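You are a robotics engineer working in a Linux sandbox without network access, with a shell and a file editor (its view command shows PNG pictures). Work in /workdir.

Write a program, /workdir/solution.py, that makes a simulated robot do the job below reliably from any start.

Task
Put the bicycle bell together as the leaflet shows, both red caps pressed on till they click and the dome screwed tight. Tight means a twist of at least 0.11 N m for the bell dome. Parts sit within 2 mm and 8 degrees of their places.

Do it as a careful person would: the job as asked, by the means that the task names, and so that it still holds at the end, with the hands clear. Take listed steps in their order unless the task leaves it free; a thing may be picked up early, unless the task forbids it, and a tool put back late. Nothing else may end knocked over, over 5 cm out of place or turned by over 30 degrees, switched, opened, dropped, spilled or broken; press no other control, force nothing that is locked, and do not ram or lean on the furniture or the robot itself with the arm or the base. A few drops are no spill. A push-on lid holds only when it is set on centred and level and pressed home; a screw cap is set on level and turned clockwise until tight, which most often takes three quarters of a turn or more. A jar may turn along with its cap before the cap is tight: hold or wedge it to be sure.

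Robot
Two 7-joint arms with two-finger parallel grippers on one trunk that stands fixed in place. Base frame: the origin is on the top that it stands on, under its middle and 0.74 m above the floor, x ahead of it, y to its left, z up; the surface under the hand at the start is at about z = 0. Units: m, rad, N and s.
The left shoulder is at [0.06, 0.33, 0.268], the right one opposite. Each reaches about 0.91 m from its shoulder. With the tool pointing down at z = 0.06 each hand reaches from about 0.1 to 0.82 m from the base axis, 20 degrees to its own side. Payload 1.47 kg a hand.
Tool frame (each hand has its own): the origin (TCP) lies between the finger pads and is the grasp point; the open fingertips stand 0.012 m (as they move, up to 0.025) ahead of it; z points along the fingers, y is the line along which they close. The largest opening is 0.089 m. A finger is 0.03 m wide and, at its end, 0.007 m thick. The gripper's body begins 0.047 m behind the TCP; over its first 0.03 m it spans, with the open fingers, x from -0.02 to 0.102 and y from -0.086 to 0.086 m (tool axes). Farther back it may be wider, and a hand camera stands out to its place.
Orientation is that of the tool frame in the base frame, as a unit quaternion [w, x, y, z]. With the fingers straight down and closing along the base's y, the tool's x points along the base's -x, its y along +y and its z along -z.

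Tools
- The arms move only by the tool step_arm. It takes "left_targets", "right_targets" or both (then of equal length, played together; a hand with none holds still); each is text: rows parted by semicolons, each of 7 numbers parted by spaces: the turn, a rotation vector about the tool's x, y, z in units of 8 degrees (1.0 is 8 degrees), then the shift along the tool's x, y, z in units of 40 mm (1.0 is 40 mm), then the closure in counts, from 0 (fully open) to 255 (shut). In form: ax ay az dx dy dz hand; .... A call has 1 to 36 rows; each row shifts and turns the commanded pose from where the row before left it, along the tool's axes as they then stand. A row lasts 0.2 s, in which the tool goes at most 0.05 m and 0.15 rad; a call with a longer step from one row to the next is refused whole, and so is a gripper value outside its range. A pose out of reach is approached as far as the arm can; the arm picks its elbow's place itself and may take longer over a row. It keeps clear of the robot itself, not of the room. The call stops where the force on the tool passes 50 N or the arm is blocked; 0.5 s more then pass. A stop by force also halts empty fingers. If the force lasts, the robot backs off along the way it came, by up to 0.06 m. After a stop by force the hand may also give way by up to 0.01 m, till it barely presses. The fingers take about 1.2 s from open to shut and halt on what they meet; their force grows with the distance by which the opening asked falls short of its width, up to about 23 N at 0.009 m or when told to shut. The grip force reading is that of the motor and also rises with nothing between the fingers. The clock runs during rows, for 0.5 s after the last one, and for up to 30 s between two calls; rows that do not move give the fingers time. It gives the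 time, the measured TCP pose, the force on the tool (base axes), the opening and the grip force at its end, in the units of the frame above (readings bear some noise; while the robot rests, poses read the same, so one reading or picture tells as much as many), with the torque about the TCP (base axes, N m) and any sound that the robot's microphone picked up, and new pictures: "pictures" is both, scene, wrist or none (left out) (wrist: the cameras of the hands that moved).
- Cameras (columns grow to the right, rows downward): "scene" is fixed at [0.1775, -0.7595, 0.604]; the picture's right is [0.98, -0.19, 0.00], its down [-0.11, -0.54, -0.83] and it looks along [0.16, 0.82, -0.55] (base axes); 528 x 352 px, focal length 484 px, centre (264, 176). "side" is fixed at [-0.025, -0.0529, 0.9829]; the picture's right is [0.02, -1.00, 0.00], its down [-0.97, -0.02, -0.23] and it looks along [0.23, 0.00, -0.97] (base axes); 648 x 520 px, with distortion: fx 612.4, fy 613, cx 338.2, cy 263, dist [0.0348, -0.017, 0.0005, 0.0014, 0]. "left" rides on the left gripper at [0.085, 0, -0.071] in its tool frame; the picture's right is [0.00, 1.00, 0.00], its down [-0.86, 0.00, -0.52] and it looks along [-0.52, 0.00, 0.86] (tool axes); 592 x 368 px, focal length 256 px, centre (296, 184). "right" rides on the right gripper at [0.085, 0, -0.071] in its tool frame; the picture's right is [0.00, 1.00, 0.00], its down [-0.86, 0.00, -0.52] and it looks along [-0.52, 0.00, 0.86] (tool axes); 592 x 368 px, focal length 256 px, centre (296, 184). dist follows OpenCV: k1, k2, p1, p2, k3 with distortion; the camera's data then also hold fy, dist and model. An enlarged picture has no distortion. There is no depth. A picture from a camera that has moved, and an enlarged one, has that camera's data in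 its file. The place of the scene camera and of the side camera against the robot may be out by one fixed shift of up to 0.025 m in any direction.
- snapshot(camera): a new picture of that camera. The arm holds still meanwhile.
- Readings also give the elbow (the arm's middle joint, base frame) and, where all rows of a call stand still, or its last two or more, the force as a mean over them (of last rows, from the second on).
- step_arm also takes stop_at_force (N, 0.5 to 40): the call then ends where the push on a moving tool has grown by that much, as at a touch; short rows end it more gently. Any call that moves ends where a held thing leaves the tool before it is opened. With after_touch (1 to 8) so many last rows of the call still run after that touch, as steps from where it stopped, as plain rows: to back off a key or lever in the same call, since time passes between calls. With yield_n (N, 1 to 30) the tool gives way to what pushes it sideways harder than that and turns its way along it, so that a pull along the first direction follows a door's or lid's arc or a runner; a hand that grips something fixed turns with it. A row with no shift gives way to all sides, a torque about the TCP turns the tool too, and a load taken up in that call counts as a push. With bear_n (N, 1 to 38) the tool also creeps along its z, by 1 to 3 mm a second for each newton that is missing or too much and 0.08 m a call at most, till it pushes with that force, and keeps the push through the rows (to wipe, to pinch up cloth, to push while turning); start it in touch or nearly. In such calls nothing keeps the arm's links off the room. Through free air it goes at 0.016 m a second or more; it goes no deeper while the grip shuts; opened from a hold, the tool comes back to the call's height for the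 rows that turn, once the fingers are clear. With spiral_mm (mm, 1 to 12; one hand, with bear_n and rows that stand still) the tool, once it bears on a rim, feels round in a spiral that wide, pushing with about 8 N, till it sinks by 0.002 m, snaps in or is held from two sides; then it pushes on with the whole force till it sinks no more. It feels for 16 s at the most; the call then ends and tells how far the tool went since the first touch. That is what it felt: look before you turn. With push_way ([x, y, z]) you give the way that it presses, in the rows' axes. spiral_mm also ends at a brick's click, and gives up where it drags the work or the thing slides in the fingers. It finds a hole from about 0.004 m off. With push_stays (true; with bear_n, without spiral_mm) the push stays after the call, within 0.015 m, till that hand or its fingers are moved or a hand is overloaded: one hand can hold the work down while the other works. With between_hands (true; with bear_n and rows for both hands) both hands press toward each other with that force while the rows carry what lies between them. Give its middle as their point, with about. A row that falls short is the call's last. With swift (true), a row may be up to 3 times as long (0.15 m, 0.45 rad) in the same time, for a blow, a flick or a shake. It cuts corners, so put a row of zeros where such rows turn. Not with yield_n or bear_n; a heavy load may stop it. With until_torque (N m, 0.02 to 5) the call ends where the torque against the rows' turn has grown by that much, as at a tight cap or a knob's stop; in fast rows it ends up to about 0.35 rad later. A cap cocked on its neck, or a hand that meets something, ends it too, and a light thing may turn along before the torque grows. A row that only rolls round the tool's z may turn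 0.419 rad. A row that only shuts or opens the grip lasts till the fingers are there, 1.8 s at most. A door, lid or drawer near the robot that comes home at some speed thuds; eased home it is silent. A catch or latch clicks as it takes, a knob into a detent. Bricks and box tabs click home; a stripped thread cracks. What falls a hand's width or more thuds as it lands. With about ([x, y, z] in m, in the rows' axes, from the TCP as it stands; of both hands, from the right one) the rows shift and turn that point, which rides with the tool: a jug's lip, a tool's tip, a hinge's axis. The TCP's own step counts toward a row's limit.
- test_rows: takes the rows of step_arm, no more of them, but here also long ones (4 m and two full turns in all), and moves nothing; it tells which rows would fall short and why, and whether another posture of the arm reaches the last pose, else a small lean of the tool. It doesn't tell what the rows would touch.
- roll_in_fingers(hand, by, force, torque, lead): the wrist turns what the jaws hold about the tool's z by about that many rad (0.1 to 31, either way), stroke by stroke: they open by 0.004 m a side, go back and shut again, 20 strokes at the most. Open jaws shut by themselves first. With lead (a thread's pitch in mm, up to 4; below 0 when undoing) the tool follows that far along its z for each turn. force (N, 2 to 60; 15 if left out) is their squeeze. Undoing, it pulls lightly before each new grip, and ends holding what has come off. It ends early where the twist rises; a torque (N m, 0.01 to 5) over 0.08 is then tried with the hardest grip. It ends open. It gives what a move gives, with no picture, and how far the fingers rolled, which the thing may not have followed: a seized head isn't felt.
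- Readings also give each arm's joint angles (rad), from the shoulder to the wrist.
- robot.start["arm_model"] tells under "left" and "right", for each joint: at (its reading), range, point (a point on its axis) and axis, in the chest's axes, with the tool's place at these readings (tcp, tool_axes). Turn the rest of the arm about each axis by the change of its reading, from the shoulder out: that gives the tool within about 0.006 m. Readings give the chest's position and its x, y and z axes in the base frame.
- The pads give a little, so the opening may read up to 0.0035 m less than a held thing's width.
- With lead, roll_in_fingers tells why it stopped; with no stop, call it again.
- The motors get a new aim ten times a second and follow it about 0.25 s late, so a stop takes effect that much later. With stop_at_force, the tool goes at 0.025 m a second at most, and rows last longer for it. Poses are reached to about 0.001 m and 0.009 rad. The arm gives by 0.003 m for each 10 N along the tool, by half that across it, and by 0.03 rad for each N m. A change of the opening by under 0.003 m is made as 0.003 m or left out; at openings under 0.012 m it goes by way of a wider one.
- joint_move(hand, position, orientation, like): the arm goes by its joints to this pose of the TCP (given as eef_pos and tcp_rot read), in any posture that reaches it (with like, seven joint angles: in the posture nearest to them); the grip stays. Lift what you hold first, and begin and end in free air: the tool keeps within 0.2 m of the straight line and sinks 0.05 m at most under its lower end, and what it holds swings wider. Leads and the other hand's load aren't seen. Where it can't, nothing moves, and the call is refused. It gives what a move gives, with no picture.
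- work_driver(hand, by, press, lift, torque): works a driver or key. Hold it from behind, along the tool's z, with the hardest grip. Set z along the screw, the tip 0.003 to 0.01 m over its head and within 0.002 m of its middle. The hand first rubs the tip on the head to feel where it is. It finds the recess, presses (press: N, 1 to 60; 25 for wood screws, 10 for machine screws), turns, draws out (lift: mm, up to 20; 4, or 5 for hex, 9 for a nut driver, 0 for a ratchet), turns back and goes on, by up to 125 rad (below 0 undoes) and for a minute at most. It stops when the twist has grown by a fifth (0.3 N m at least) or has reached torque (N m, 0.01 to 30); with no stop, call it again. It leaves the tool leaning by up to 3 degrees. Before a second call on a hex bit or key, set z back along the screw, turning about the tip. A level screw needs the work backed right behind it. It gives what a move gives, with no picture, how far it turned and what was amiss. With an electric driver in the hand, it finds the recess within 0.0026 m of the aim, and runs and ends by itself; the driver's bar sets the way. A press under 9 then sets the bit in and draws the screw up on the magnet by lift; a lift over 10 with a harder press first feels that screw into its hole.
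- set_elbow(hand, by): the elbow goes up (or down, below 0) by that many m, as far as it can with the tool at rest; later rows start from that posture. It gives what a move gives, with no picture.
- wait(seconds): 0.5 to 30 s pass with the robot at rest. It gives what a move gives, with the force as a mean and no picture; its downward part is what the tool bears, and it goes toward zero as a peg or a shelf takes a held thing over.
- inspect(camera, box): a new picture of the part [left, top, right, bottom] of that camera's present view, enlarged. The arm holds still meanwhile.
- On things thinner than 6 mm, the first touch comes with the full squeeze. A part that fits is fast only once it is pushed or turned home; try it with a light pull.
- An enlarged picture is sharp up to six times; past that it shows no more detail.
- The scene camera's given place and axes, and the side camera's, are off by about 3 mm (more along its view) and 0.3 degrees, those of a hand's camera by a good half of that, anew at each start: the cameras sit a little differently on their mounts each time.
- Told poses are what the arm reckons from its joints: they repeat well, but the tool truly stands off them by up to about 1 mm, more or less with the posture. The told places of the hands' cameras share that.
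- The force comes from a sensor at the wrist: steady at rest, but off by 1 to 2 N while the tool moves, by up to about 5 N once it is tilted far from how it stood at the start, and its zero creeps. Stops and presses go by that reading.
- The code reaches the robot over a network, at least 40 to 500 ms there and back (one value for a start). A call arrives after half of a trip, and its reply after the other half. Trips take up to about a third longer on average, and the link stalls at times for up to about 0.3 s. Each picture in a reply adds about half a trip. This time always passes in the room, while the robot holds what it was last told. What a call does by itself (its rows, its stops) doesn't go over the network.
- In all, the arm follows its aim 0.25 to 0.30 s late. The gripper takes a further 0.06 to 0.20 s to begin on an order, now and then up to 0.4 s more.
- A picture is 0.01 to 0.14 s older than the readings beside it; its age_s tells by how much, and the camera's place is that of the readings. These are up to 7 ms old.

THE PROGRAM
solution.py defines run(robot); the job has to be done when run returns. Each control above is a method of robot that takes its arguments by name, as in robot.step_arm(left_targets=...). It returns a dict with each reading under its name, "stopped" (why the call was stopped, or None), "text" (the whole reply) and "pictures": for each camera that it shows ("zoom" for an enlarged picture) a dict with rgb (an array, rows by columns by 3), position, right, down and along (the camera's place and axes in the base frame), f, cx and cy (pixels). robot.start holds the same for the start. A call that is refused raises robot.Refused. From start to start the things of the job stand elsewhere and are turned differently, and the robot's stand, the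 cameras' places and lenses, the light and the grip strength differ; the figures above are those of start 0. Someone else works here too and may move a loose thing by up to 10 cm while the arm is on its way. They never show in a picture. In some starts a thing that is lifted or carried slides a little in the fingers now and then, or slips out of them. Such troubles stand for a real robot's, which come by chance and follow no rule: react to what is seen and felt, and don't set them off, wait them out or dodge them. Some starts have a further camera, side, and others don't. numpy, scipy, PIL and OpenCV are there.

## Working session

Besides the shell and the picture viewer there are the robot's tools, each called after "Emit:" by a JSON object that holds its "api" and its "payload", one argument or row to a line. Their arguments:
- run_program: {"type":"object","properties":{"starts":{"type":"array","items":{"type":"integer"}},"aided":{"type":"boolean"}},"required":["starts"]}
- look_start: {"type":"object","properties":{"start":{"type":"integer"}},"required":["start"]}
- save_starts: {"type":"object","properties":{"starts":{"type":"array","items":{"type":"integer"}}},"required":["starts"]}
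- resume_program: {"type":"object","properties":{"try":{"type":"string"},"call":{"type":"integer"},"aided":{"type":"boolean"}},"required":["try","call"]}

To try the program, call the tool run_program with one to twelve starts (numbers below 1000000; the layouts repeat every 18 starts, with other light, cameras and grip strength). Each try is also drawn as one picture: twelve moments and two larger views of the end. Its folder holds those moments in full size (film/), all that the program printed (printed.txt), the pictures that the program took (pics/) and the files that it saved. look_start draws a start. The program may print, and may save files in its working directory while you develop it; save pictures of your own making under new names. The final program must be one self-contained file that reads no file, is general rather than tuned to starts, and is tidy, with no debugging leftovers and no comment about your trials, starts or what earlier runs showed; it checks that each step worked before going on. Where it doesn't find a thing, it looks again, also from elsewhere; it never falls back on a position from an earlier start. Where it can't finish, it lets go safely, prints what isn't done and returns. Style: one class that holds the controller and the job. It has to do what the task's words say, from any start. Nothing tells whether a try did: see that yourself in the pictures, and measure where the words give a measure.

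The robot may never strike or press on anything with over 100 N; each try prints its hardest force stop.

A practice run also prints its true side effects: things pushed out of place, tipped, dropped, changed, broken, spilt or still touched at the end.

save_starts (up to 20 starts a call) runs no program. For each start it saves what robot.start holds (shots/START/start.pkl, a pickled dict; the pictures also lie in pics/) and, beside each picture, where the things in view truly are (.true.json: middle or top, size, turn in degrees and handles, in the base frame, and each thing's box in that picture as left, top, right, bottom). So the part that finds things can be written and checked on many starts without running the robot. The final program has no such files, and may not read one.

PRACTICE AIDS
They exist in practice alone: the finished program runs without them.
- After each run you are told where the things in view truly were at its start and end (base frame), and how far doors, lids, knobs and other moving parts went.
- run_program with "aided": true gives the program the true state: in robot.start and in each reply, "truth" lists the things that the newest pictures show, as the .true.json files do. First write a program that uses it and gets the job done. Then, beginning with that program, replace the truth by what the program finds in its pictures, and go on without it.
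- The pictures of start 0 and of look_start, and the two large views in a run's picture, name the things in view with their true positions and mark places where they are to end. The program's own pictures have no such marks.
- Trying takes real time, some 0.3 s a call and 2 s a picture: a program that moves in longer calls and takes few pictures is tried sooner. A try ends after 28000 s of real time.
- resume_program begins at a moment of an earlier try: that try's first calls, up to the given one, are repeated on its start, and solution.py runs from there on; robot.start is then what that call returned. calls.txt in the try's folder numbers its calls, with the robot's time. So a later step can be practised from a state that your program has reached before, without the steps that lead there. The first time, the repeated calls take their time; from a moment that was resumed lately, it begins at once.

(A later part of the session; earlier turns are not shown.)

```bash
cd /workdir; cat src/d_find.py src/b_xkin.py
```

```text
    # ------------------------------------------------------------------------------ finding

    def calibrate(self):
        """Finds how the camera truly sits on the hand from pictures of its own fingers."""
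        for y in (0, 150, -150):
            self.swing(hand_pose((340, SIDE[self.hand] * (200 + y), 340), 0, 12))
            views = []
            for width in (60, 24):
                self.move(width=width)
                view = self.look(carry(self.tool(), (0, 0, 8)), 55)
                views.append({**view, "screens": [], "shape": fingers(self.width()),
                              "camera": self.told_mount[self.hand]})
            start = search(views[1], views[1]["shape"], [FINGER_AXES], 6)[0]
            where, share = max((fit(views, None, FINGER_AXES, (2, 2, 2, 0.2, 0.2, 0.05), start @ shift(x=along),
                                    (12, 10, 8, 6, 4, 3, 2.5, 2.5)) for along in (-3, 0, 3)),
                               key=lambda result: result[1])
            if share > 0.55:
                self.mount[self.hand] = FINGER_AXES @ inverse(where) @ self.told_mount[self.hand]
                self.calibrated.add(self.hand)
                return
        raise Hitch(f"the {self.hand} camera does not show its fingers")

    def assembly(self):
        return [(KINDS[name].shape, where) for name, where in self.built()]

    @staticmethod
    def identify(name, view, place):
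        """Fits a kind of thing that stands upright near a place, turned any way."""
        kind = KINDS[name]
        upright, radius = shift(place[0], place[1], kind.rest), 12 + kind.patch[1] / 2
        if name == "dome":
            leaning = [upright @ shift(z=6) @ spin(a) @ pose(turn=(14, 0, 0)) @ spin(-a) for a in range(0, 360, 45)]
            return sight(crisp(view), DOME, [upright, *leaning], radius, (5, 5, 2, 4, 4, 0.1))
        guesses = [upright @ spin(angle) for angle in range(0, kind.period or 1, 6 if name == "gear" else 9)]
        return sight(view, kind.shape, guesses, radius, (5, 5, 1.5, 0.3, 0.3, 10 if kind.period else 0.1))

    def overview(self, y, x=340, facing=0):
        """Looks over the table from one station, or from as near to it as the hand gets.
        Returns the view and what its pixels look like."""
        self.use("left")
        self.rise(140)
        self.move(width=0)
        y = np.clip(y, -320, max(self.table) - 180)
        if not self.swing(hand_pose((x, y, 320), facing, 12)):
            self.swing(hand_pose((300, y, 320), 0, 12))
        view = self.look()
        view["screens"] = [(fingers(0, 1), view["tool"] @ FINGER_AXES)]
        if facing == 0:
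            self.table_colour = np.median(np.float32(view["rgb"][60:230]).reshape(-1, 3), 0) + 4
        likeness = colours(view, self.table_colour)
        self.bare = np.vstack([self.bare, bare_table(view, self.table_colour)])
        if facing == 0:
            elsewhere = self.paper[np.abs(self.paper[:, 1] - y) > 150]
            self.paper = np.vstack([elsewhere, paper_edge(view, likeness["paper"])])
            self.table += table_ends(view)
        beside_trunk = 1 - silhouette(view, TRUNK)
        return view, {name: image * beside_trunk for name, image in likeness.items()}

    def candidates(self, name, view, likeness, near, z=20):
        """Places at this height that may hold a thing of this kind, the best and those nearest to `near` first."""
        found = patches(view, likeness[name], z, *KINDS[name].patch)
        found.sort(key=lambda entry: (1 + np.sum((entry[1] - near)[:2] ** 2) / 150 ** 2) / entry[0])
        view = {**view, "screens": view["screens"] + self.assembly()}
        return [place for _, place in found
                if place[0] > -45 and not screened(view, [place])[0] and self.paper_gap(place[None]) > 0]

    def is_taken(self, place, names):
        return any(np.linalg.norm(where[:2, 3] - place[:2]) < KINDS[name].patch[1] + 4
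                   for name in names for where in self.known[name])

    def close_look(self, name, place, margin=0):
        view = self.look(place + (0, 0, 25 * (name == "stand")), 2.6 * KINDS[name].patch[1] + 20 + margin)
        return {**view, "screens": view["screens"] + self.assembly()}

    def scan(self, y, wanted):
        """Takes a close look at whatever may be wanted of the things in view from one station."""
        view, likeness = self.overview(y)
        for name, count in wanted.items():
            near = self.known["stand"][0][:3, 3] if self.known["stand"] else (240, y, 0)
            misses = 0
            for place in self.candidates(name, view, likeness, near):
                if len(self.known[name]) < count and misses < 4 and not self.is_taken(place, PARTS):
                    where, share = self.identify(name, self.close_look(name, place), place)
                    if share > 0.62:
                        self.known[name].append(where)
                    else:
                        misses += 1

    def survey(self):
        """Goes from station to station until the stand and all parts are known, and notes their boards."""
        def missing():
            wanted = Counter(["stand", *[name for name, _ in reversed(STEPS)]])
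            return {name: count for name, count in wanted.items() if len(self.known[name]) < count}

        for y in (200, -60, 330, -300, 80, 450):
            if not self.known["stand"]:
                self.scan(y, missing())
        if not self.known["stand"]:
            raise DeadEnd("the bell's stand is not to be seen")
        for offset in (-120, 120, 0, -270, 270, -190, 190):
            if missing():
                self.scan(self.known["stand"][0][1, 3] + offset, missing())
        self.pins = [Post(*where[:2, 3], *((16, 20) if name == "lever" else (4, 28)))
                     for name in PARTS if name != "dome" for where in self.known[name]]
        for first, second, half in BOARDS:
            if self.known[first] and self.known[second]:
                start, middle = (np.mean(self.known[name], 0)[:2, 3] for name in (first, second))
                x, y = unit(middle - start)
                self.boards.append(Post(*middle + (14 * x, 14 * y), 1, 7, 90, half, np.degrees(np.arctan2(y, x))))

    def settle(self, name, view, where):
        """A part's pose slid along its ray from the camera onto the table or a board, if it is about that low."""
        height = lowest(where, SKINS[name]) - self.known["stand"][0][2, 3] + KINDS["stand"].rest
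        gap = height - BOARD_TOP * (height > BOARD_TOP / 2)
        return slide(view, where, shift(z=-gap) @ where, (0, 0, 1)) if height < BOARD_TOP + 3 else where

    def examine(self, name, place):
        """The pose of a part that may lie any way up near a place, from two views; None if it is not there."""
        kind, station = KINDS[name], self.aim[self.hand]
        middle = (SKINS[name].min(0) + SKINS[name].max(0)) / 2
        prepare, least = (crisp, 0.72) if name == "dome" else (dict, 0.55)
        slack = (10, 10, 10, 15, 15, 15 if kind.period else 0.1)
        first = prepare(self.close_look(name, place))
        guesses = [shift(*place) @ way_up @ shift(*-middle) for way_up in ways_up(kind.period)]
        fits = fullest([first], kind.shape, search(first, kind.shape, guesses, 10, 120), slack, least)[:12]
        beyond = 100 * np.sign(carry(inverse(station), place)[1])
        for aside in (station @ shift(y=-beyond), station @ shift(y=beyond)):
            if fits and self.effort(self.hand, aside, 0) < 10 and self.in_reach(aside) and self.move(aside):
                views = [prepare(self.close_look(name, fits[0][:3, 3], 25)), first]
                crossed = [cross_sight(views, kind.shape, [where], 20, slack)[0] for where in fits]
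                for where in fullest(views, kind.shape, crossed, slack, least):
                    if not can_rest(where, SKINS[name]):
                        where = fit([first], kind.shape, where, slack)[0]
                    alike = name == "ring" and tilt_of(where) > 90
                    return self.settle(name, first, where @ pose(2 * middle, (180, 0, 0)) if alike else where)
        return None

    def letdowns_at(self, place):
        return sum(np.linalg.norm(spot - place[:2]) < 8 for spot in self.letdowns)

    def is_new(self, name, place):
        """Whether a place holds no known part of this kind, nor has been tried in vain several times."""
        fitted = any(other == name and np.linalg.norm(where[:2, 3] - place[:2]) < 8 for other, where in self.built())
        return not (fitted or self.is_taken(place, [name]) or self.letdowns_at(place) > 4)

    def find(self, name, near):
        """Looks from several sides for one more part of this kind, on the table and on the bell."""
        x, y, stand = np.clip(near[0], 230, 340), near[1], self.known["stand"][0][:3, 3]
        for station in ((y + 90,), (y - 90,), (y, x, -90), (y, x, 90), (y + 250,), (y - 250,), (y + 450,), (y - 450,)):
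            view, likeness = self.overview(*station)
            on_bell = [place for place in self.candidates(name, view, likeness, stand, stand[2] + 25)
                       if np.hypot(*(place - stand)[:2]) < 40 and self.is_new(name, place)]
            on_table = [place for place in self.candidates(name, view, likeness, near) if self.is_new(name, place)]
            for place in on_table[:2] + on_bell[:1] + on_table[2:4]:
                where = self.examine(name, place)
                if where is not None and self.is_new(name, where[:3, 3]):
                    self.known[name].insert(0, where)
                    return
        raise DeadEnd(f"the {name} is not to be seen where a hand can get at it")

# ---------------------------------------------------------------------------------- arm and hand
HANDS = ("left", "right")
SIDE = {"left": 1, "right": -1}
WRISTS = (0, 150, -150)
OPEN = 88.9


def arm_chain(arm, angles):
    """The tool's pose at these joint angles, and a point and the axis of every joint."""
    link, points, axes = shift(*arm["chest"]), [], []
    for point, axis, change in zip(arm["point"], arm["axis"], angles - arm["at"]):
        points.append(carry(link, point))
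        axes.append(link[:3, :3] @ axis)
        joint = np.eye(4)
        joint[:3, :3] = cv2.Rodrigues(axis * np.radians(change))[0]
        joint[:3, 3] = point - joint[:3, :3] @ point
        link = link @ joint
    return link @ arm["tool"], np.array(points), np.array(axes)


def joint_angles(arm, goal, wrist):
    """Joint angles that reach the goal with the forearm rolled by `wrist`, or None.
    Unrolled, the wrist lies between shoulder and hand; rolled over, the hand gets nearer the base."""
    x, y = goal[:2, 3] - arm["point"][0, :2]
    bearing, sense = np.degrees(np.arctan2(y, x)), np.sign(arm["axis"][0, 2])
    twist = sense * (bearing - yaw_of(goal))
    angles = np.array([sense * bearing, -20, 0, 130, 0, 70, twist], float)
    if wrist:
        angles += [0.4 * wrist, -10, -0.4 * wrist, 20, wrist, -120, 180]
    free = [0, 1, 2, 3, 5, 6]
    for _ in range(40):
        tool, points, axes = arm_chain(arm, angles)
        error = np.r_[goal[:3, 3] - tool[:3, 3], 4 * turn_of(goal @ inverse(tool))]
        if np.linalg.norm(error) < 0.3:
            angles[[0, 2, 6]] = wrap(angles[[0, 2, 6]])
            return angles if np.all((angles > arm["range"][:, 0]) & (angles < arm["range"][:, 1])) else None
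        rates = np.hstack([np.radians(np.cross(axes, tool[:3, 3] - points)), 4 * axes])[free]
        step = np.linalg.solve(rates @ rates.T + 0.02 * np.eye(6), rates @ error)
        angles[free] += step / max(1, np.abs(step).max() / 20)
    return None


def strain(arm, angles):
    """How awkward a posture is for its joints."""
    margins = np.minimum(angles - arm["range"][:, 0], arm["range"][:, 1] - angles)
    nearness = np.clip(1 - margins / [30, 20, 20, 8, 10, 10, 45], 0, 1)
    stretch = max(0, angles[1] - 40) + max(0, abs(angles[2]) - 70)
    return 4 * np.sum(nearness ** 2) + stretch / 10 + abs(angles[6]) / 300 + 0.5 * bool(angles[4])


def lifted(tool, height):
    """The tool's pose raised as steeply as its fingers can slide off what lies between them."""
    return shift(*height * unit(np.array([0, 0, 1]) - tool[2, 1] * tool[:3, 1])) @ tool


def lowest(where, points):
    return carry(where, points)[:, 2].min()


@cache
def hand_cloud(width):
    """Points on the underside of fingers, gripper body and camera, in the tool frame."""
    def sheet(x0, x1, y0, y1, z):
        xs, ys = np.linspace(x0, x1, int((x1 - x0) / 8) + 2), np.linspace(y0, y1, int((y1 - y0) / 8) + 2)
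        return [(x, side * y, z) for x in xs for y in ys for side in (1, -1)]
    tip, inner = tip_reach(width), width / 2
    return np.array(sheet(-16, 16, inner, inner + 7, tip) + sheet(-13, 13, inner, inner + 7, tip)
                    + sheet(-8, 8, inner, inner + 13, tip - 8) + sheet(-20, 20, inner, inner + 28, tip - 40)
                    + sheet(-22, 22, 0, inner + 42, -47) + sheet(20, 104, 0, 18, -50) + sheet(-55, 40, 0, 50, -75))
```

```bash
cd /workdir; sed -n 1,290p src/e_job.py
```

```text
    # ------------------------------------------------------------------------------ picking

    @staticmethod
    def grips(name, seat):
        """Ways to hold a part that leave the fingers room at its seat, each with a cost."""
        kind = KINDS[name]
        inward = -1 if seat[1, 3] > 0 else 1
        for side in (1, -1):
            lean = -side * inward
            styles = [(7 * lean * (name not in ("rotor", "lever", "dome")), 0)]
            if name != "lever":
                senses = (lean, -lean) if name == "dome" else (lean,)
                styles += [(11 * sense, pitch * sense) for pitch in (15, 30) for sense in senses]
            facing = 90 * side + {"gear": 18, "dome": -75}.get(name, 0)
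            for offset, pitch in styles:
                tips = hand_pose((-18.3 * (name == "lever"), 0, kind.tips + abs(pitch) / 15), facing, pitch)
                yield abs(pitch) / 8, tips @ shift(offset, 0, -tip_reach(kind.width))

    def work_effort(self, hand, goal, wrist):
        """The effort of working at a pose and above it."""
        return self.effort(hand, goal, wrist) + 0.3 * min(10, self.effort(hand, shift(z=90) @ goal, wrist))

    def postures(self, hand, goal):
        return [(self.work_effort(hand, goal, wrist), wrist) for wrist in WRISTS]

    def pin_of(self, where):
        """The pin of its board on which a part sits, or None if it lies loose."""
        return next((pin for pin in self.pins if np.hypot(*where[:2, 3] - pin[:2]) < 4 and tilt_of(where) < 10), None)

    def floor(self, name, where):
        """The height that the fingertips must keep above when they take this part."""
        return 0 if self.pin_of(where) else lowest(where, SKINS[name]) + 0.5

    def crowding(self, take, opening, where, least=1):
        """The cost of taking a part at this pose for the lack of room round the hand."""
        gap = min(self.clearance(lifted(take, lift), opening, self.pin_of(where)) for lift in (0, 20, 45))
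        return max(0, 20 - gap) / 5 + max(0, 3 - gap) if gap >= least else np.inf

    def plans(self, name, where, seat):
        """The ways to take a part from `where` straight to its seat."""
        kind, floor, plans = KINDS[name], self.floor(name, where), []
        for awkward, grip in self.grips(name, seat):
            placing = self.known["stand"][0] @ seat @ grip
            at_seat = {(hand, wrist): self.work_effort(hand, placing, wrist) for hand in HANDS for wrist in WRISTS}
            for turn in range(0, 360, kind.period or 24):
                short = max(0, floor - lowest(where @ spin(turn) @ grip, hand_cloud(kind.width)))
                take = where @ spin(turn) @ shift(z=short) @ grip
                if tilt_of(where) > 60 or short > 3.7 or abs(take[2, 1]) > 0.4:
                    continue
                handicap = awkward + short / 2 + 8 * abs(take[2, 1]) + self.crowding(take, kind.opening, where)
                plans += [Plan(cost + handicap + self.work_effort(hand, take, wrist), hand, wrist,
                               shift(z=short) @ grip, kind.width, kind.opening, turn, True)
                          for (hand, wrist), cost in at_seat.items() if cost < 12 and handicap < np.inf]
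        return [plan for plan in plans if plan.cost < 30]

    def holds(self, name, where, facing, lean):
        """The poses, facing and leaning so, in which the fingers can close on a part as it lies,
        each with the width there and a cost for contacts that are askew or near the pads' edges."""
        points = carry(where, SKINS[name])
        low, high = points.min(0), points.max(0)
        corner = 14 * abs(np.sin(np.radians(lean)))
        for offset in range(-28, 29, 4):
            tips = hand_pose((low + high) / 2, facing, lean)
            tips[:3, 3] += offset * spin(facing)[:3, 0]
            tips[2, 3] = max(low[2] + 0.6, high[2] - 22) + corner
            x, y, z = carry(inverse(tips), points).T
            bite = np.minimum(14.7 - np.abs(x), -0.5 - z)
            if bite.max() < 1:
                continue
            left, right = y[bite > 1].min(), y[bite > 1].max()
            bulge = max(left - y[bite > -2.5].min(), y[bite > -2.5].max() - right)
            if bulge < 0.8 and right - left > 3:
                sides = [(np.abs(y - side) < 0.5) & (bite > 1) for side in (left, right)]
                skew = cdist(*(np.column_stack([x, z])[side] for side in sides)).min() / (right - left)
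                cost = 20 * skew + 10 * bulge + 14 / min(bite[side].max() for side in sides)
                if skew < 1.2:
                    yield cost, tips @ shift(0, (left + right) / 2, -tip_reach(right - left)), round(right - left)

    def free_spots(self, hand):
        """Places on bare table within a hand's reach, each with a cost for being hemmed in or far from the bell."""
        bare = np.unique(np.round(self.bare / 21), axis=0) * 21
        costs = 8 * (1 - (cdist(bare, bare) < 100).sum(1) / 70) + np.abs(bare[:, 0] - 310) / 40
        costs += np.abs(bare[:, 1] - self.known["stand"][0][1, 3]) / 150
        near = np.linalg.norm(bare - self.arms[hand]["point"][0, :2], axis=1) < 620
        spots = []
        for cost, *spot in sorted(zip(costs[near], *bare[near].T)):
            if 190 < spot[0] < 420 and len(spots) < 12 and all(np.linalg.norm(spot - other) > 70 for _, other in spots):
                spots.append((cost, np.array(spot)))
        return spots

    def releases(self, hand, wrist):
        """The poses in which a hand can let go over bare table, each with its cost and its lean."""
        releases = []
        for (cost, spot), facing, lean in product(self.free_spots(hand), range(0, 360, 45), RELEASE_LEANS):
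            goal = hand_pose((*spot, max(20, lean - 42)), facing, lean) @ shift(z=-25)
            forearm = carry(goal, [(0, 0, -80), (0, 0, -160), (0, 0, -250)])
            if np.all(cdist(forearm[forearm[:, 2] < 140, :2], self.bare).min(1) < 30) and self.clearance(goal, 30) > 20:
                releases.append(((cost + self.work_effort(hand, goal, wrist)) / 2, lean, goal))
        return [release for release in releases if release[0] < 10]

    @staticmethod
    def landings(name, grip, width):
        """For each lean, the cost of the part's tilt and fall when it is let go so, and the TCP's height for that."""
        landings = {}
        for lean in RELEASE_LEANS:
            tool = hand_pose((0, 0, 0), 0, lean)
            part, hand = lowest(tool @ inverse(grip), SKINS[name]), lowest(tool, hand_cloud(width)) - 1.5
            tilt, fall = tilt_of(tool @ inverse(grip)), max(0, part - hand)
            toppling = 12 * (tilt + fall / 2 > KINDS[name].topple) + np.clip(tilt - 60, 0, 80) / 2.5
            landings[lean] = max(15, tilt) / 8 + fall / 2.5 + toppling, -min(part, hand)
        return landings

    def relays(self, name, where):
        """The ways to take a part that cannot go straight to its seat and to set it down better."""
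        plans, releases = [], cache(self.releases)
        for facing, lean in product(range(0, 360, 12), (-40, -30, -15, 0, 15, 30, 45)):
            effort = cache(lambda hand, wrist: self.work_effort(hand, take, wrist))
            for handicap, take, width in self.holds(name, where, facing, lean):
                grip, opening = inverse(where) @ take, width + 9
                handicap += 10 + 8 * (tilt_of(where) < 10) + self.crowding(take, opening, where)
                landings = self.landings(name, grip, width)
                for hand, wrist in product(HANDS, WRISTS):
                    if handicap < np.inf and effort(hand, wrist) < 12 and releases(hand, wrist):
                        release = min(cost + landings[slant][0] for cost, slant, _ in releases(hand, wrist))
                        plans.append(Plan(handicap + effort(hand, wrist) + release, hand, wrist, grip, width, opening))
        return plans

    def drags(self, name, where):
        """The ways to set a corner of the shut fingers on top of a part that lies hemmed in."""
        points, plans = carry(where, SKINS[name]), []
        top = points[points[:, 2] > points[:, 2].max() - 1]
        for facing, lean in product(range(0, 360, 15), (-40, -25, 25, 45)):
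            nearest = top[np.argmin(lean * top @ spin(facing)[:3, 0])]
            take = hand_pose((top.mean(0) + nearest) / 2, facing, lean) @ shift(15 * np.sign(lean), 0, -tip_reach(0))
            handicap = self.crowding(take, 0, where, -1) + self.crowding(lifted(take, 36), 24, where, -1)
            plans += [Plan(handicap + self.work_effort(hand, take, wrist), hand, wrist, inverse(where) @ take, 0, 24)
                      for hand, wrist in product(HANDS, WRISTS) if handicap < np.inf]
        return [plan for plan in plans if plan.cost < 40]

    @staticmethod
    def style(plan):
        return plan.hand, round(plan.width / 4), round(tilt_of(plan.grip) / 10), plan.direct

    def measure(self, name, views, guess):
        """A part's pose from two views, and how well they show it."""
        kind, loose = KINDS[name], not self.pin_of(guess)
        slack = (5, 5, 2, *[4 if loose else 0.3] * 2, 10 if kind.period else 0.1)
        views = [crisp(view) for view in views] if name == "dome" else views
        where, share = cross_sight(views, kind.shape, [guess], 8, slack)
        return sight(views[1], kind.shape, [guess], 8, slack) if loose and share < 0.5 else (where, share)

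    def check_hold(self):
        """Looks where the held part now sits in the fingers."""
        name, kind = self.held.name, KINDS[self.held.name]
        if self.width() < self.held.plan.width / 2:
            self.held, self.last_seen = None, self.tool()[:3, 3]
            if self.width() > 2:
                self.move(width=kind.opening)
            raise Hitch(f"the {name} is not in the fingers")
        if not self.held.plan.direct:
            return
        view = self.look(carry(self.tool() @ self.held.where, (0, 0, 15 * (name == "dome"))), 2 * kind.patch[1] + 12)
        view = crisp(view) if name == "dome" else view
        guess = view["tool"] @ self.held.where
        turns = (0, -6, 6) if name == "gear" else (0,)
        spare = 4 if kind.period else 0.1
        fits = [fit([view], kind.shape, guess @ spin(turn), (0.4, 0.4, 0.4, 2, 2, spare)) for turn in turns]
        where, share = max(fits, key=lambda result: result[1])
        if share < 0.6 or np.linalg.norm((where - guess)[:3, 3]) > 1:
            tilts = [guess @ spin(turn) @ pose(turn=guess[:3, :3].T @ view["tool"][:3, 1] * tilt)
                     for turn in turns for tilt in (0, -8, 8, -16, 16)]
            where, share = max((where, share), sight(view, kind.shape, tilts, 8, (3, 3, 3, 5, 5, spare)),
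                               key=lambda result: result[1])
        else:
            where = slide(view, where, guess, where[:3, 3] - view["camera"][:3, 3])
        if share < 0.4:
            raise Hitch(f"the {name} does not show in the fingers")
        self.held = self.held._replace(where=inverse(view["tool"]) @ where)

    def approach(self, name, where, seat):
        """Brings an open hand over the part by the easiest plan that the arm can follow."""
        plans = self.plans(name, where, seat)
        if not plans or self.setbacks:
            plans += self.relays(name, where)
        if (not plans or self.letdowns_at(where[:3, 3]) > 1) and lowest(where, SKINS[name]) < BOARD_TOP + 3:
            plans = self.drags(name, where) or plans
        centre = carry(where, (0, 0, 15 * (name == "dome")))
        for _ in range(min(len(plans), 16)):
            plan = min(plans, key=lambda other: other.cost + 0.3 * (other.hand != self.hand)
                       + self.setbacks[other.hand, other.wrist] + self.setbacks[self.style(other)])
            self.use(plan.hand)
            sights = self.hover(where @ spin(plan.turn) @ plan.grip, plan.wrist, 36,
                                centre, 2 * KINDS[name].patch[1] + 14, plan.opening)
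            if sights:
                return plan, *sights
            plans = [other for other in plans if other is not plan]
            self.setbacks[plan.hand, plan.wrist] += 0.7
        raise Hitch(f"no hand can get at the {name}")

    def drag(self, take):
        """Bears lightly on a part with shut fingers and draws it toward where there is most room."""
        def openness(way):
            low = shift(z=3 - lowest(take, hand_cloud(0))) @ take
            return sum(min(1, self.clearance(shift(*way * far) @ low, 0) / far) for far in (8, 20, 45))

        way = max((spin(angle)[:3, 0] for angle in range(0, 360, 20)), key=openness)
        self.move(width=0)
        self.move(lifted(take, 15), pace=10)
        self.move(lifted(take, -5), pace=1.5, stop_at_force=4)
        start = shift(z=-2.5) @ self.aim[self.hand]
        self.move(start, rest=1)
        self.move(shift(*45 * way) @ start, pace=3, stop_at_force=12)
        self.move(lifted(self.aim[self.hand], 40), pace=10)

    def pick(self, name, seat):
        """Takes a part of this kind, if it can in a grip with which it goes onto the seat.
        One that it cannot take at all it draws out into the open."""
        guess = self.known[name].pop(0)
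        self.last_seen = guess[:3, 3]
        plan, views, way_back = self.approach(name, guess, seat)
        where, share = self.measure(name, views, guess)
        self.setbacks[self.style(plan)] += 1.5
        if share < (0.5 if plan.direct else 0.42):
            raise Hitch(f"the {name} is no longer where it was")
        if tilt_of(where) < 5:
            where = shift(*where[:3, 3]) @ spin(yaw_of(where))
        where = self.settle(name, views[1], where) @ spin(plan.turn)
        take = where @ plan.grip
        if not plan.width:
            return self.drag(take)
        low = int(lowest(take, hand_cloud(plan.width)) < self.floor(name, where) + 1)
        aside = shift(*where[:3, 0] * -1.7 * (name == "lever" and plan.direct))
        if not (self.move(aside @ lifted(take, 32 if name == "dome" else 20), pace=10)
                and self.move(aside @ lifted(take, -3 * low), pace=3 - 1.5 * low, rest=low, stop_at_force=5)):
            if np.linalg.norm((self.tool() - aside @ take)[:3, 3]) > 3:
                self.setbacks[plan.hand, plan.wrist] += 1
                raise Hitch(f"the fingers cannot get round the {name}")
            self.move(lifted(self.aim[self.hand], tip_reach(plan.width) - tip_reach(plan.opening) - 0.5))
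        self.move(inverse(aside) @ self.aim[self.hand], width=0)
        self.move(rest=4)
        self.held = Held(name, inverse(self.tool()) @ where, plan)
        self.move(lifted(take, 20), pace=3)
        self.check_hold()
        self.move(*way_back[1:], pace=20)

    def landing_sites(self):
        """Poses for letting go of the held part, first those that leave it upright and easy to take to its seat."""
        name, where, plan = self.held
        kind, landings = KINDS[name], self.landings(name, inverse(where), plan.width)

        @cache
        def onward(x, y, turn):
            upright = shift(x, y, -lowest(np.eye(4), SKINS[name])) @ spin(turn)
            return min((plan.cost for plan in self.plans(name, upright, STEPS[len(self.fitted)][1])), default=30)

        sites = [(cost + landings[lean][0], shift(z=landings[lean][1] - goal[2, 3]) @ goal)
                 for cost, lean, goal in self.releases(self.hand, self.wrist())]
        sites = sorted(sites, key=lambda site: site[0])[:30]
        for index, (cost, goal) in enumerate(sites):
            x, y = np.round((goal @ where)[:2, 3] / 70) * 70
            turn = round(yaw_of(goal @ where) / 15) * 15 if kind.period > 90 else 0
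            sites[index] = cost + onward(x, y, turn) / (3 if tilt_of(goal @ where) < kind.topple else 12), goal
        return [goal for _, goal in sorted(sites, key=lambda site: site[0])[:15]]

    def set_down(self):
        """Lowers the held part onto bare table, as nearly upright as the hand can turn it, and lets go."""
        _, where, plan = self.held
        self.rise(self.aim[self.hand][2, 3] + 35 * (self.aim[self.hand][2, 3] < 140))
        for goal in self.landing_sites():
            above = shift(z=20) @ goal
            if self.swing(goal, self.wrist()) and self.in_reach(above, goal) and self.move(above, pace=20):
                break
        else:
            goal = shift(z=-self.aim[self.hand][2, 3]) @ self.aim[self.hand]
        self.move(goal, pace=1.5, rest=2, stop_at_force=4)
        self.last_seen = (self.tool() @ where)[:3, 3]
        self.held = None
        self.move(width=min(OPEN, plan.width + 30))
        self.move(shift(z=60) @ self.aim[self.hand], pace=10)

    # ------------------------------------------------------------------------------ placing

    def hover_any(self, goal, lift, width=None):
        """Hovers over a pose at the bell and returns both views. Only an empty hand may roll its wrist over."""
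        stand = self.known["stand"][0]
        options = sorted((cost + (wrist != self.wrist()), wrist) for cost, wrist in self.postures(self.hand, goal))
        for wrist in [self.wrist()] if self.held else [wrist for cost, wrist in options if cost < np.inf]:
            sights = self.hover(goal, wrist, lift, carry(stand, (0, 0, 8)), 80, width)
            if sights:
                return sights[0]
```

```bash
cd /workdir; sed -n 290,500p src/e_job.py; cat dev/s11.py; cat dev/dbg.py
```

```text
                return sights[0]
        self.setbacks[self.hand, self.wrist()] += 3
        raise Hitch("the hand cannot get to the bell")

    def locate_stand(self, views):
        """Measures the stand anew, as the working hand sees it in its present posture."""
        views = [{**view, "screens": view["screens"] + self.assembly()[1:]} for view in views]
        before = self.known["stand"][0]
        stand, share = cross_sight(views, STAND, [before], 5, (3, 3, 3, 0.1, 0.1, 1))
        if share > 0.5:
            stand = slide(views[1], stand, (stand + before) / 2, (0, 0, 1))
            self.known["stand"] = [shift(*stand[:3, 3]) @ spin(yaw_of(stand))]
        return self.known["stand"][0]

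    def fitted_turn(self, name, view):
        """How far the lever or the rotor stands turned from its seat."""
        shape, seat = KINDS[name].shape, self.known["stand"][0] @ dict(STEPS)[name]
        view = {**view, "screens": view["screens"] + [pair for pair in self.assembly() if pair[0] is not shape]}
        guesses = [seat @ spin(turn) for turn in range(-42, 43, 6)]
        where, share = sight(view, shape, guesses, 1, (0.5, 0.5, 0.5, 2, 2, 5))
        if share < 0.5:
            raise Hitch(f"the {name} does not show on the bell")
        return yaw_of(inverse(seat) @ where)

    def hold_for(self, place):
        """The hand's pose that brings the held part to this place."""
        goal = place @ inverse(self.held.where)
        if self.held.name in ("lever", "rotor"):
            return goal
        return place @ spin(wrap(yaw_of(self.aim[self.hand]) - yaw_of(goal))) @ inverse(self.held.where)

    def insert(self, place):
        """Lowers the held part onto its pin; where it lands on top of that, it tries again close by."""
        entry = KINDS[self.held.name].entry
        nearby = sorted(product(np.arange(-2, 3) * 0.9, repeat=2), key=lambda xy: np.hypot(xy[0], 1.6 * xy[1]))
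        for offset in nearby:
            goal = shift(*(spin(yaw_of(self.tool()))[:3, :2] @ offset)) @ self.hold_for(place)
            if self.move(shift(z=entry + 3) @ goal, pace=8, stop_at_force=8):
                self.move(shift(z=-0.5) @ goal, pace=1, rest=2, stop_at_force=7)
            self.check_hold()
            if (self.tool() @ self.held.where)[2, 3] - place[2, 3] < min(3.5, 0.7 * entry):
                return
            self.move(shift(z=3) @ self.aim[self.hand])
        raise Hitch(f"the {self.held.name} does not go on")

    def upright_grip(self, name, seat):
        """The upright grip on a fitted part that suits the working hand best."""
        grips = [grip for cost, grip in self.grips(name, seat) if cost == 0]
        return min(grips, key=lambda grip: min(self.postures(self.hand, self.known["stand"][0] @ seat @ grip)))

    def clicked(self):
        return "snap" in self.sounds or "click" in self.sounds

    def press_cap(self, seat):
        """Presses on top of a cap with shut fingers, keeping them from wandering; tells whether it has clicked."""
        push = seat @ shift(z=-KINDS["cap"].tips) @ self.upright_grip("cap", seat)
        if not self.clicked():
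            views = self.hover_any(self.known["stand"][0] @ push, 25, 0)
            start = self.locate_stand(views) @ spin(self.fitted_turn("rotor", views[0])) @ push
            radial = np.cross(start[:3, 1], (0, 0, 1))
            self.move(shift(z=3) @ start, pace=8, stop_at_force=8)
            self.move(start, pace=1, rest=2)
            while not self.clicked() and self.force()[2] < PRESS and start[2, 3] - self.aim[self.hand][2, 3] < 22:
                drift = (inverse(start) @ self.tool())[1, 3]
                ease = 0.15 * (self.force() @ radial) * radial - 0.7 * drift * start[:3, 1]
                if not self.move(shift(*ease[:2], -1.5) @ self.aim[self.hand], pace=0.75, rest=2):
                    break
            self.move(start, shift(z=6) @ start, pace=1.5)
        return self.clicked()

    def screw_dome(self, place):
        """Turns the dome down its thread in quarter turns, with the fingers clear of the lever;
        tells whether it got tight."""
        kind = KINDS["dome"]
        first = yaw_of(place) + 43 + 180 * (abs(wrap(yaw_of(self.tool()) - yaw_of(place))) > 90)
        centre = (self.tool() @ self.held.where)[:3, 3]
        grip, sweep, idle, snug = shift(*-centre) @ self.aim[self.hand], 45, self.twist(), False

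        def hand_at(turn):
            return shift(*centre) @ spin(-turn) @ grip

        for stroke in range(1, 28):
            if not snug:
                snug = not self.move(*map(hand_at, np.arange(7.5, sweep + 1, 7.5)), until_torque=0.07)
            turn = wrap(yaw_of(grip) - yaw_of(self.aim[self.hand]))
            while turn < sweep - 1:
                turn += 1.5
                self.move(hand_at(turn), rest=2)
                if self.twist() - idle >= TIGHT:
                    return True
            snug = self.twist() - idle > 0.05
            centre = np.r_[centre[:2] + 0.1 * self.force()[:2], place[2, 3] - min(THREAD, 0.2 * stroke)]
            grip, sweep = hand_pose((0, 0, kind.tips + tip_reach(kind.width)), first), 90
            self.held = None
            self.move(width=kind.opening - 2)
            self.move(hand_at(0))
            idle = self.twist()
            self.move(width=0)
        return False

    @staticmethod
    def is_at(where, place):
        return np.linalg.norm((where - place)[:3, 3]) < 3 and tilt_of(where) < 12

    def seated(self, name, seat):
        """Whether a part is seen at its seat, from where the hand is or else from a little farther off."""
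        kind, place = KINDS[name], self.known["stand"][0] @ seat @ shift(z=-THREAD * (name == "dome"))
        for _ in range(3):
            view = self.look(carry(place, (0, 0, 15 * (name == "dome"))), 2 * kind.patch[1] + 20)
            view = crisp(view) if name == "dome" else {**view, "screens": view["screens"] + self.assembly()[1:]}
            guesses = [place @ spin(turn) for turn in ((0, -6, 6, -12, 12) if kind.period else (0,))]
            where, share = sight(view, kind.shape, guesses, 4, (1, 1, 1, 3, 3, 10 if kind.period else 0.1))
            if share > 0.55 and self.is_at(where, place):
                return True
            self.move(shift(z=20) @ self.aim[self.hand] @ shift(x=-20), rest=1)
        return False

    def let_go(self, name, lift=0):
        """Opens the fingers round a part, after a lift that gives them room, and draws them up clear of it."""
        self.held, self.last_seen = None, self.tool()[:3, 3]
        self.move(shift(z=lift) @ self.aim[self.hand], rest=1)
        self.move(width=KINDS[name].opening)
        self.move(shift(z=KINDS[name].entry + 22) @ self.aim[self.hand], pace=8, rest=1)

    def place(self, name, seat):
        """Brings the held part onto its seat, fastens it if it is to be fastened, and lets go."""
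        views = self.hover_any(self.known["stand"][0] @ seat @ inverse(self.held.where), KINDS[name].entry + 22)
        self.check_hold()
        for view in views:
            view["screens"].append((KINDS[name].shape, view["tool"] @ self.held.where))
        stand = self.locate_stand(views)
        turn = self.fitted_turn("rotor", views[0]) if name in ("ring", "cap") else 0
        self.insert(stand @ spin(turn) @ seat)
        tight = name == "dome" and self.screw_dome(stand @ seat)
        self.let_go(name, {"lever": 3.5, "dome": 0}.get(name, 1))
        if name == "dome" and not tight:
            raise Hitch("the dome does not get tight")
        if not self.seated(name, seat):
            raise (DeadEnd if tight else Hitch)(f"the {name} does not sit on its seat")

    def straighten(self, name, handle, seat):
        """Tells whether the lever or the rotor stands straight; if it does not, turns it back by a handle."""
        pivot, grip = dict(STEPS)[name], shift(z=3.5 * (name == "lever")) @ self.upright_grip(handle, seat)
        views = self.hover_any(self.known["stand"][0] @ seat @ grip, 30, KINDS[handle].opening)
        stand, turn = self.locate_stand(views), self.fitted_turn(name, views[0])
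        if abs(turn) < 3.5:
            return True
        way = [stand @ pivot @ spin(angle) @ inverse(pivot) @ seat @ grip for angle in np.linspace(turn, 0, 4)]
        self.move(shift(z=15) @ way[0], pace=10)
        if self.move(way[0], pace=2, stop_at_force=6):
            self.move(width=0)
            self.move(*way[1:], pace=1, rest=2)
        self.let_go(handle)
        return False

    # ------------------------------------------------------------------------------ the whole job

    def fit_part(self, name, seat):
        """Takes a part to its seat and tells whether it is there. A lost part is first looked for,
        and one that lies awkwardly is only set down better."""
        if len(self.known[name]) < [other for other, _ in STEPS[len(self.fitted):]].count(name):
            if name != "dome" and np.hypot(*(self.tool() - self.known["stand"][0])[:2, 3]) < 50:
                self.rise(self.known["stand"][0][2, 3] + 70)
                if self.seated(name, seat):
                    return True
            self.find(name, self.last_seen)
        if name == "dome" and np.hypot(*(self.known[name][0] - self.known["stand"][0])[:2, 3]) > 40:
            self.askew = [part for part, handle, place in (("rotor", *self.fitted[-1]), ("lever", *STEPS[0]))
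                          if not self.persist(6, self.straighten, part, handle, place)]
        self.pick(name, seat)
        if not (self.held and self.held.plan.direct):
            return False
        self.place(name, seat)
        return True

    def persist(self, times, step, *arguments):
        """Repeats a step until it tells that it has worked, and ends each attempt with an empty hand."""
        for _ in range(times):
            try:
                if step(*arguments):
                    return True
            except Hitch as hitch:
                print(f"Hitch: {hitch}.")
                self.letdowns.append(self.last_seen[:2])
            with suppress(Hitch):
                if self.held:
                    self.set_down()
        return False

    def run(self):
        undone = [name for name, _ in STEPS]
        try:
            for self.hand in ("right", "left"):
                self.rise(400)
                self.park()
                self.table += table_ends(self.look())
            self.survey()
            for name, seat in STEPS:
                self.setbacks, self.letdowns = Counter(), []
                self.sounds, self.last_seen = "", self.known["stand"][0][:3, 3]
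                if not self.persist(20, self.fit_part, name, seat):
                    raise DeadEnd(f"the {name} could not be fitted")
                self.fitted.append((name, seat))
                if name == "cap" and not self.persist(4, self.press_cap, seat):
                    raise DeadEnd("the cap does not click")
                undone.remove(name)
        except (Hitch, DeadEnd) as reason:
            print(f"Stopped: {reason}.")
        self.park()
        undone += [f"straightening the {name}" for name in self.askew]
        print(f"Not done: {', '.join(undone)}." if undone else "The bell is put together.")
from k1 import *
b=bot(16)
for q in ([20,-47,-17,163,144,-26,-148],[23,-47,-18,163,140,-27,-144],[19,-47,-26,161,143,-27,-158],[-23,-12,15,172,158,22,-164]):
    T,j,_=arm_chain(b.arms['left'],np.array(q,float)); print(T[:3,3].round(),j[2:6].round().tolist())
print(joint_angles(b.arms['left'],hand_pose((341,378,190),0,40),150), b.arms['left']['point'].round().tolist())

# ======================= development only
import re, pickle, os, sys, traceback, time
np.set_printoptions(precision=2, suppress=True, linewidth=200)
LOG = []; DEPTH = [0]; BOT = [None]; _out = open('trace.txt', 'w')
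def P(*a): print(*a, file=_out, flush=True)
def vec(T): return np.r_[T[:3, 3], turn_of(T)]
def _name(shape):
    return next((k for k, v in KINDS.items() if v.shape is shape), 'fingers' if shape is None else 'other')
def _wrapfit(f, multi):
    def g(views, shape, *a, **k):
        DEPTH[0] += 1
        try: r = f(views, shape, *a, **k)
        finally: DEPTH[0] -= 1
        if DEPTH[0] == 0:
            vs = views if multi else [views]
            guess = a[0] if f.__name__ == 'fit' else a[0][0]
            P(f'   {f.__name__} {_name(shape)} v{[v["id"] for v in vs]} at', r[0][:3, 3], 'yaw %.1f tilt %.1f q %.2f' % (yaw_of(r[0]), tilt_of(r[0]), r[1]), 'd', vec(inverse(guess) @ r[0]))
            for v in vs:
                LOG[v['id']]['fits'].append((_name(shape), r[0], r[1], np.float32(trace(v, v.get('shape', shape), r[0])[1]), [(_name(s), T) for s, T in v['screens']]))
        return r
    return g
fit = _wrapfit(fit, True); sight = _wrapfit(sight, False); cross_sight = _wrapfit(cross_sight, True)
class Dbg(BellAssembly):
    def look(self, at=None, size=None):
        v = super().look(at, size); v['id'] = len(LOG)
        LOG.append({**{k: v[k] for k in ('rgb', 'f', 'centre', 'camera', 'tool')}, 'w': self.width(), 'hand': self.hand, 'mount': self.mount[self.hand], 'fits': [], 'name': sys._getframe(1).f_code.co_name})
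        return v
    def _say(self, what, goal, ok):
        h = self.hand; s = self.state
        t = s['text']; snd = ' '.join(l for l in t.split('\n') if not any(l.startswith(p) for p in ('time_s', 'left_', 'right_', 'chest', 'head')) and l.strip())
        P(f"{s['time_s']:.0f} {what} {h[0]}", goal[:3, 3].round(1), '%.0f' % yaw_of(goal), 'err', (inverse(goal) @ self.tool())[:3, 3].round(1), 'F', (self.force() @ goal[:3, :3]).round(1), 'Tz %.2f w %.1f' % (s[h + '_torque'][2], self.width()),
          *([np.degrees(s[h + '_joint angles']).round().astype(int)] if what == 'swing' or not ok else []), '' if ok else 'FAIL', re.sub(r'(left|right) joints allow.*?\]|stops so far: \d+, the hardest at \d+ N$', '', snd.strip()).replace('the force on the tool changed by as much as was asked', 'touch').replace("; the commanded pose now lies on the row's line, as far along as the tool got", '')[:500])
    def move(self, *goals, **k):
        if getattr(self, 'pending', None) is not None and self.held and self.held.plan.direct and not getattr(self, 'watch', None) and k.get('pace') == 20:
            self.pending -= 1
            if self.pending < 0:
                self.pending = None; self.drops -= 1; self.force_drag = RNG.random() < FORCE_DRAG; path = self.path(goals, 20); path = path[1:1 + int(RNG.integers(1, len(path)))]
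                self.move(*path, pace=21)
                if RNG.random() < BACK and self.wrist() == 0:
                    g = hand_pose((RNG.uniform(-15, 30), SIDE[self.hand] * RNG.uniform(95, 150), 70), SIDE[self.hand] * 20)
                    if self.swing(g) and self.in_reach(g): self.move(g, pace=21)
                name, self.held, self.last_seen = self.held.name, None, self.tool()[:3, 3]
                self.move(width=self.width() + 8); P('DROPPED', name, self.tool()[:3, 3].round()); raise Hitch('test drop')
        if getattr(self, 'watch', None) and not goals and 'width' in k:
            n, w = self.watch; T = self.tool() @ w; P('RELEASE', n, T[:3, 3].round(), 'lean', round(180 - tilt_of(self.tool())), 'tilt', round(tilt_of(T)), 'fall', round(lowest(T, SKINS[n])))
        g = goals[-1] if goals else self.aim[self.hand]
        ok = super().move(*goals, **k); self._say('spiral' if 'spiral_mm' in k else 'move', g, ok); return ok
    def joint_move(self, *route):
        t = self.state['time_s']; WHY[0] = 'own'; ok = super().joint_move(*route); goal = arm_chain(self.arms[self.hand], route[-1])[0]
        if t != self.state['time_s']: self._say('swing', goal, ok)
        if not ok: P('   refused', self.hand, goal[:3, 3].round(), round(yaw_of(goal)), route[-1].round(), len(route), WHY[0])
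        return ok
    def call(self, control, **a):
        r = super().call(control, **a)
        if 'heard' in r['text'] and control not in ('step_arm', 'joint_move'): P('   HEARD in', control, [l for l in r['text'].splitlines() if 'heard' in l])
        return r
    def in_reach(self, *goals):
        ok = super().in_reach(*goals)
        if not ok: P('   no reach', self.hand, self.wrist(), goals[-1][:3, 3].round(), round(yaw_of(goals[-1])))
        return ok
    def plans(self, name, *a):
        t = time.process_time(); r = super().plans(name, *a)
        if self.held: return r
        P('   plans', len(r), '%.1fs' % (time.process_time() - t), [(round(float(p.cost), 1), p.hand[0], p.wrist, p.turn, round(tilt_of(p.grip)) - 180) for p in sorted(r, key=lambda p: p.cost)[:3]]); return r
    def approach(self, name, where, seat):
        import copy
        LOG[-1]['state'] = copy.deepcopy({'args': (name, where, seat), **{k: getattr(self, k) for k in ('known', 'table', 'paper', 'bare', 'pins', 'boards', 'fitted', 'hand', 'setbacks')}})
        for k in ('pins', 'boards'): LOG[-1]['state'][k] = [tuple(p) for p in LOG[-1]['state'][k]]
        return super().approach(name, where, seat)
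    def relays(self, name, where):
        t = time.process_time(); r = super().relays(name, where)
        P('   relays', len(r), '%.1fs' % (time.process_time() - t), [(round(float(p.cost), 1), p.hand[0], p.wrist, p.width, 'lean', round(180 - tilt_of(where @ p.grip))) for p in sorted(r, key=lambda p: p.cost)[:2]]); return r
    def letdowns_at(self, place):
        if sys._getframe(1).f_code.co_name == 'approach' and getattr(self, 'force_drag', 0):
            self.force_drag = 0; return 2
        return super().letdowns_at(place)
    def seated(self, name, seat):
        r = super().seated(name, seat); P('SEATED', name, float(r)); return r
    def fitted_turn(self, name, view):
        r = super().fitted_turn(name, view)
        if sys._getframe(1).f_code.co_name == 'straighten': P('TURN', name, r)
        return r
    def drag(self, take):
        P('DRAG', take[:3, 3].round()); return super().drag(take)
    def examine(self, name, place):
        DEPTH[0] += 1; n = len(LOG)
        try: r = super().examine(name, place)
        finally: DEPTH[0] -= 1
        P('   EXAMINE', name, place.round(), f'v{n}-{len(LOG) - 1}', *(['none'] if r is None else [r[:3, 3], 'yaw %.0f tilt %.0f low %.1f' % (yaw_of(r), tilt_of(r), lowest(r, SKINS[name]))]))
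        if r is not None:
            for d in LOG[n:]:
                v = {**d, 'screens': [], 'soft': cv2.GaussianBlur(np.sqrt(np.float32(d['rgb']) + 4), (0, 0), 1)}
                d['fits'].append((name, r, 0, np.float32(trace(v, KINDS[name].shape, r)[1]), []))
        return r
    def set_down(self):
        n, w, p = self.held
        P('== SETDOWN', n, 'w', p.width); self.watch = (n, w)
        try: return super().set_down()
        finally: self.watch = None
    def persist(self, times, step, *a):
        if step.__name__ != 'fit_part': return super().persist(times, step, *a)
        self.drops = DROP.get(a[0], 0) * (not any(n == a[0] for n, _ in self.fitted))
        if not self.drops: return super().persist(times, step, *a)
        ok = super().persist(8 + 4 * self.drops, step, *a)
        if a[0] == LAST and ok: raise DeadEnd('test over')
        return ok
    def pick(self, name, *a):
        self.pending = int(RNG.random() < NEAR) if self.drops > 0 else None
        P('== pick', name); return super().pick(name, *a)
    def place(self, name, *a):
        P('== place', name, vec(self.held.where)); return super().place(name, *a)
WHY = ['']
class Proxy:
    def __init__(self, r): self._r = r
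    def __getattr__(self, k): return getattr(self._r, k)
    def joint_move(self, **k):
        try: return self._r.joint_move(**k)
        except self._r.Refused as e:
            WHY[0] = str(e)[:150]; raise
DROP = {'lever': 1, 'ring': 1, 'cap': 1, 'dome': 1}; LAST = ''; NEAR = 0.2; FORCE_DRAG = 0.0; BACK = 0.0
def run(robot):
    global RNG
    RNG = np.random.default_rng(int(np.asarray(robot.start['pictures']['left']['rgb']).sum()))
    try:
        Dbg(Proxy(robot)).run()
    except Exception:
        P(traceback.format_exc()); print(traceback.format_exc().splitlines()[-1])
    pickle.dump(LOG, open('log.pkl', 'wb'))
_print = print
def print(*a, **k):
    if 'file' in k or not str(a[0]).startswith('Hitch'): _print(*a, **k)
    else: P('HITCH', a[0][7:-1])
```

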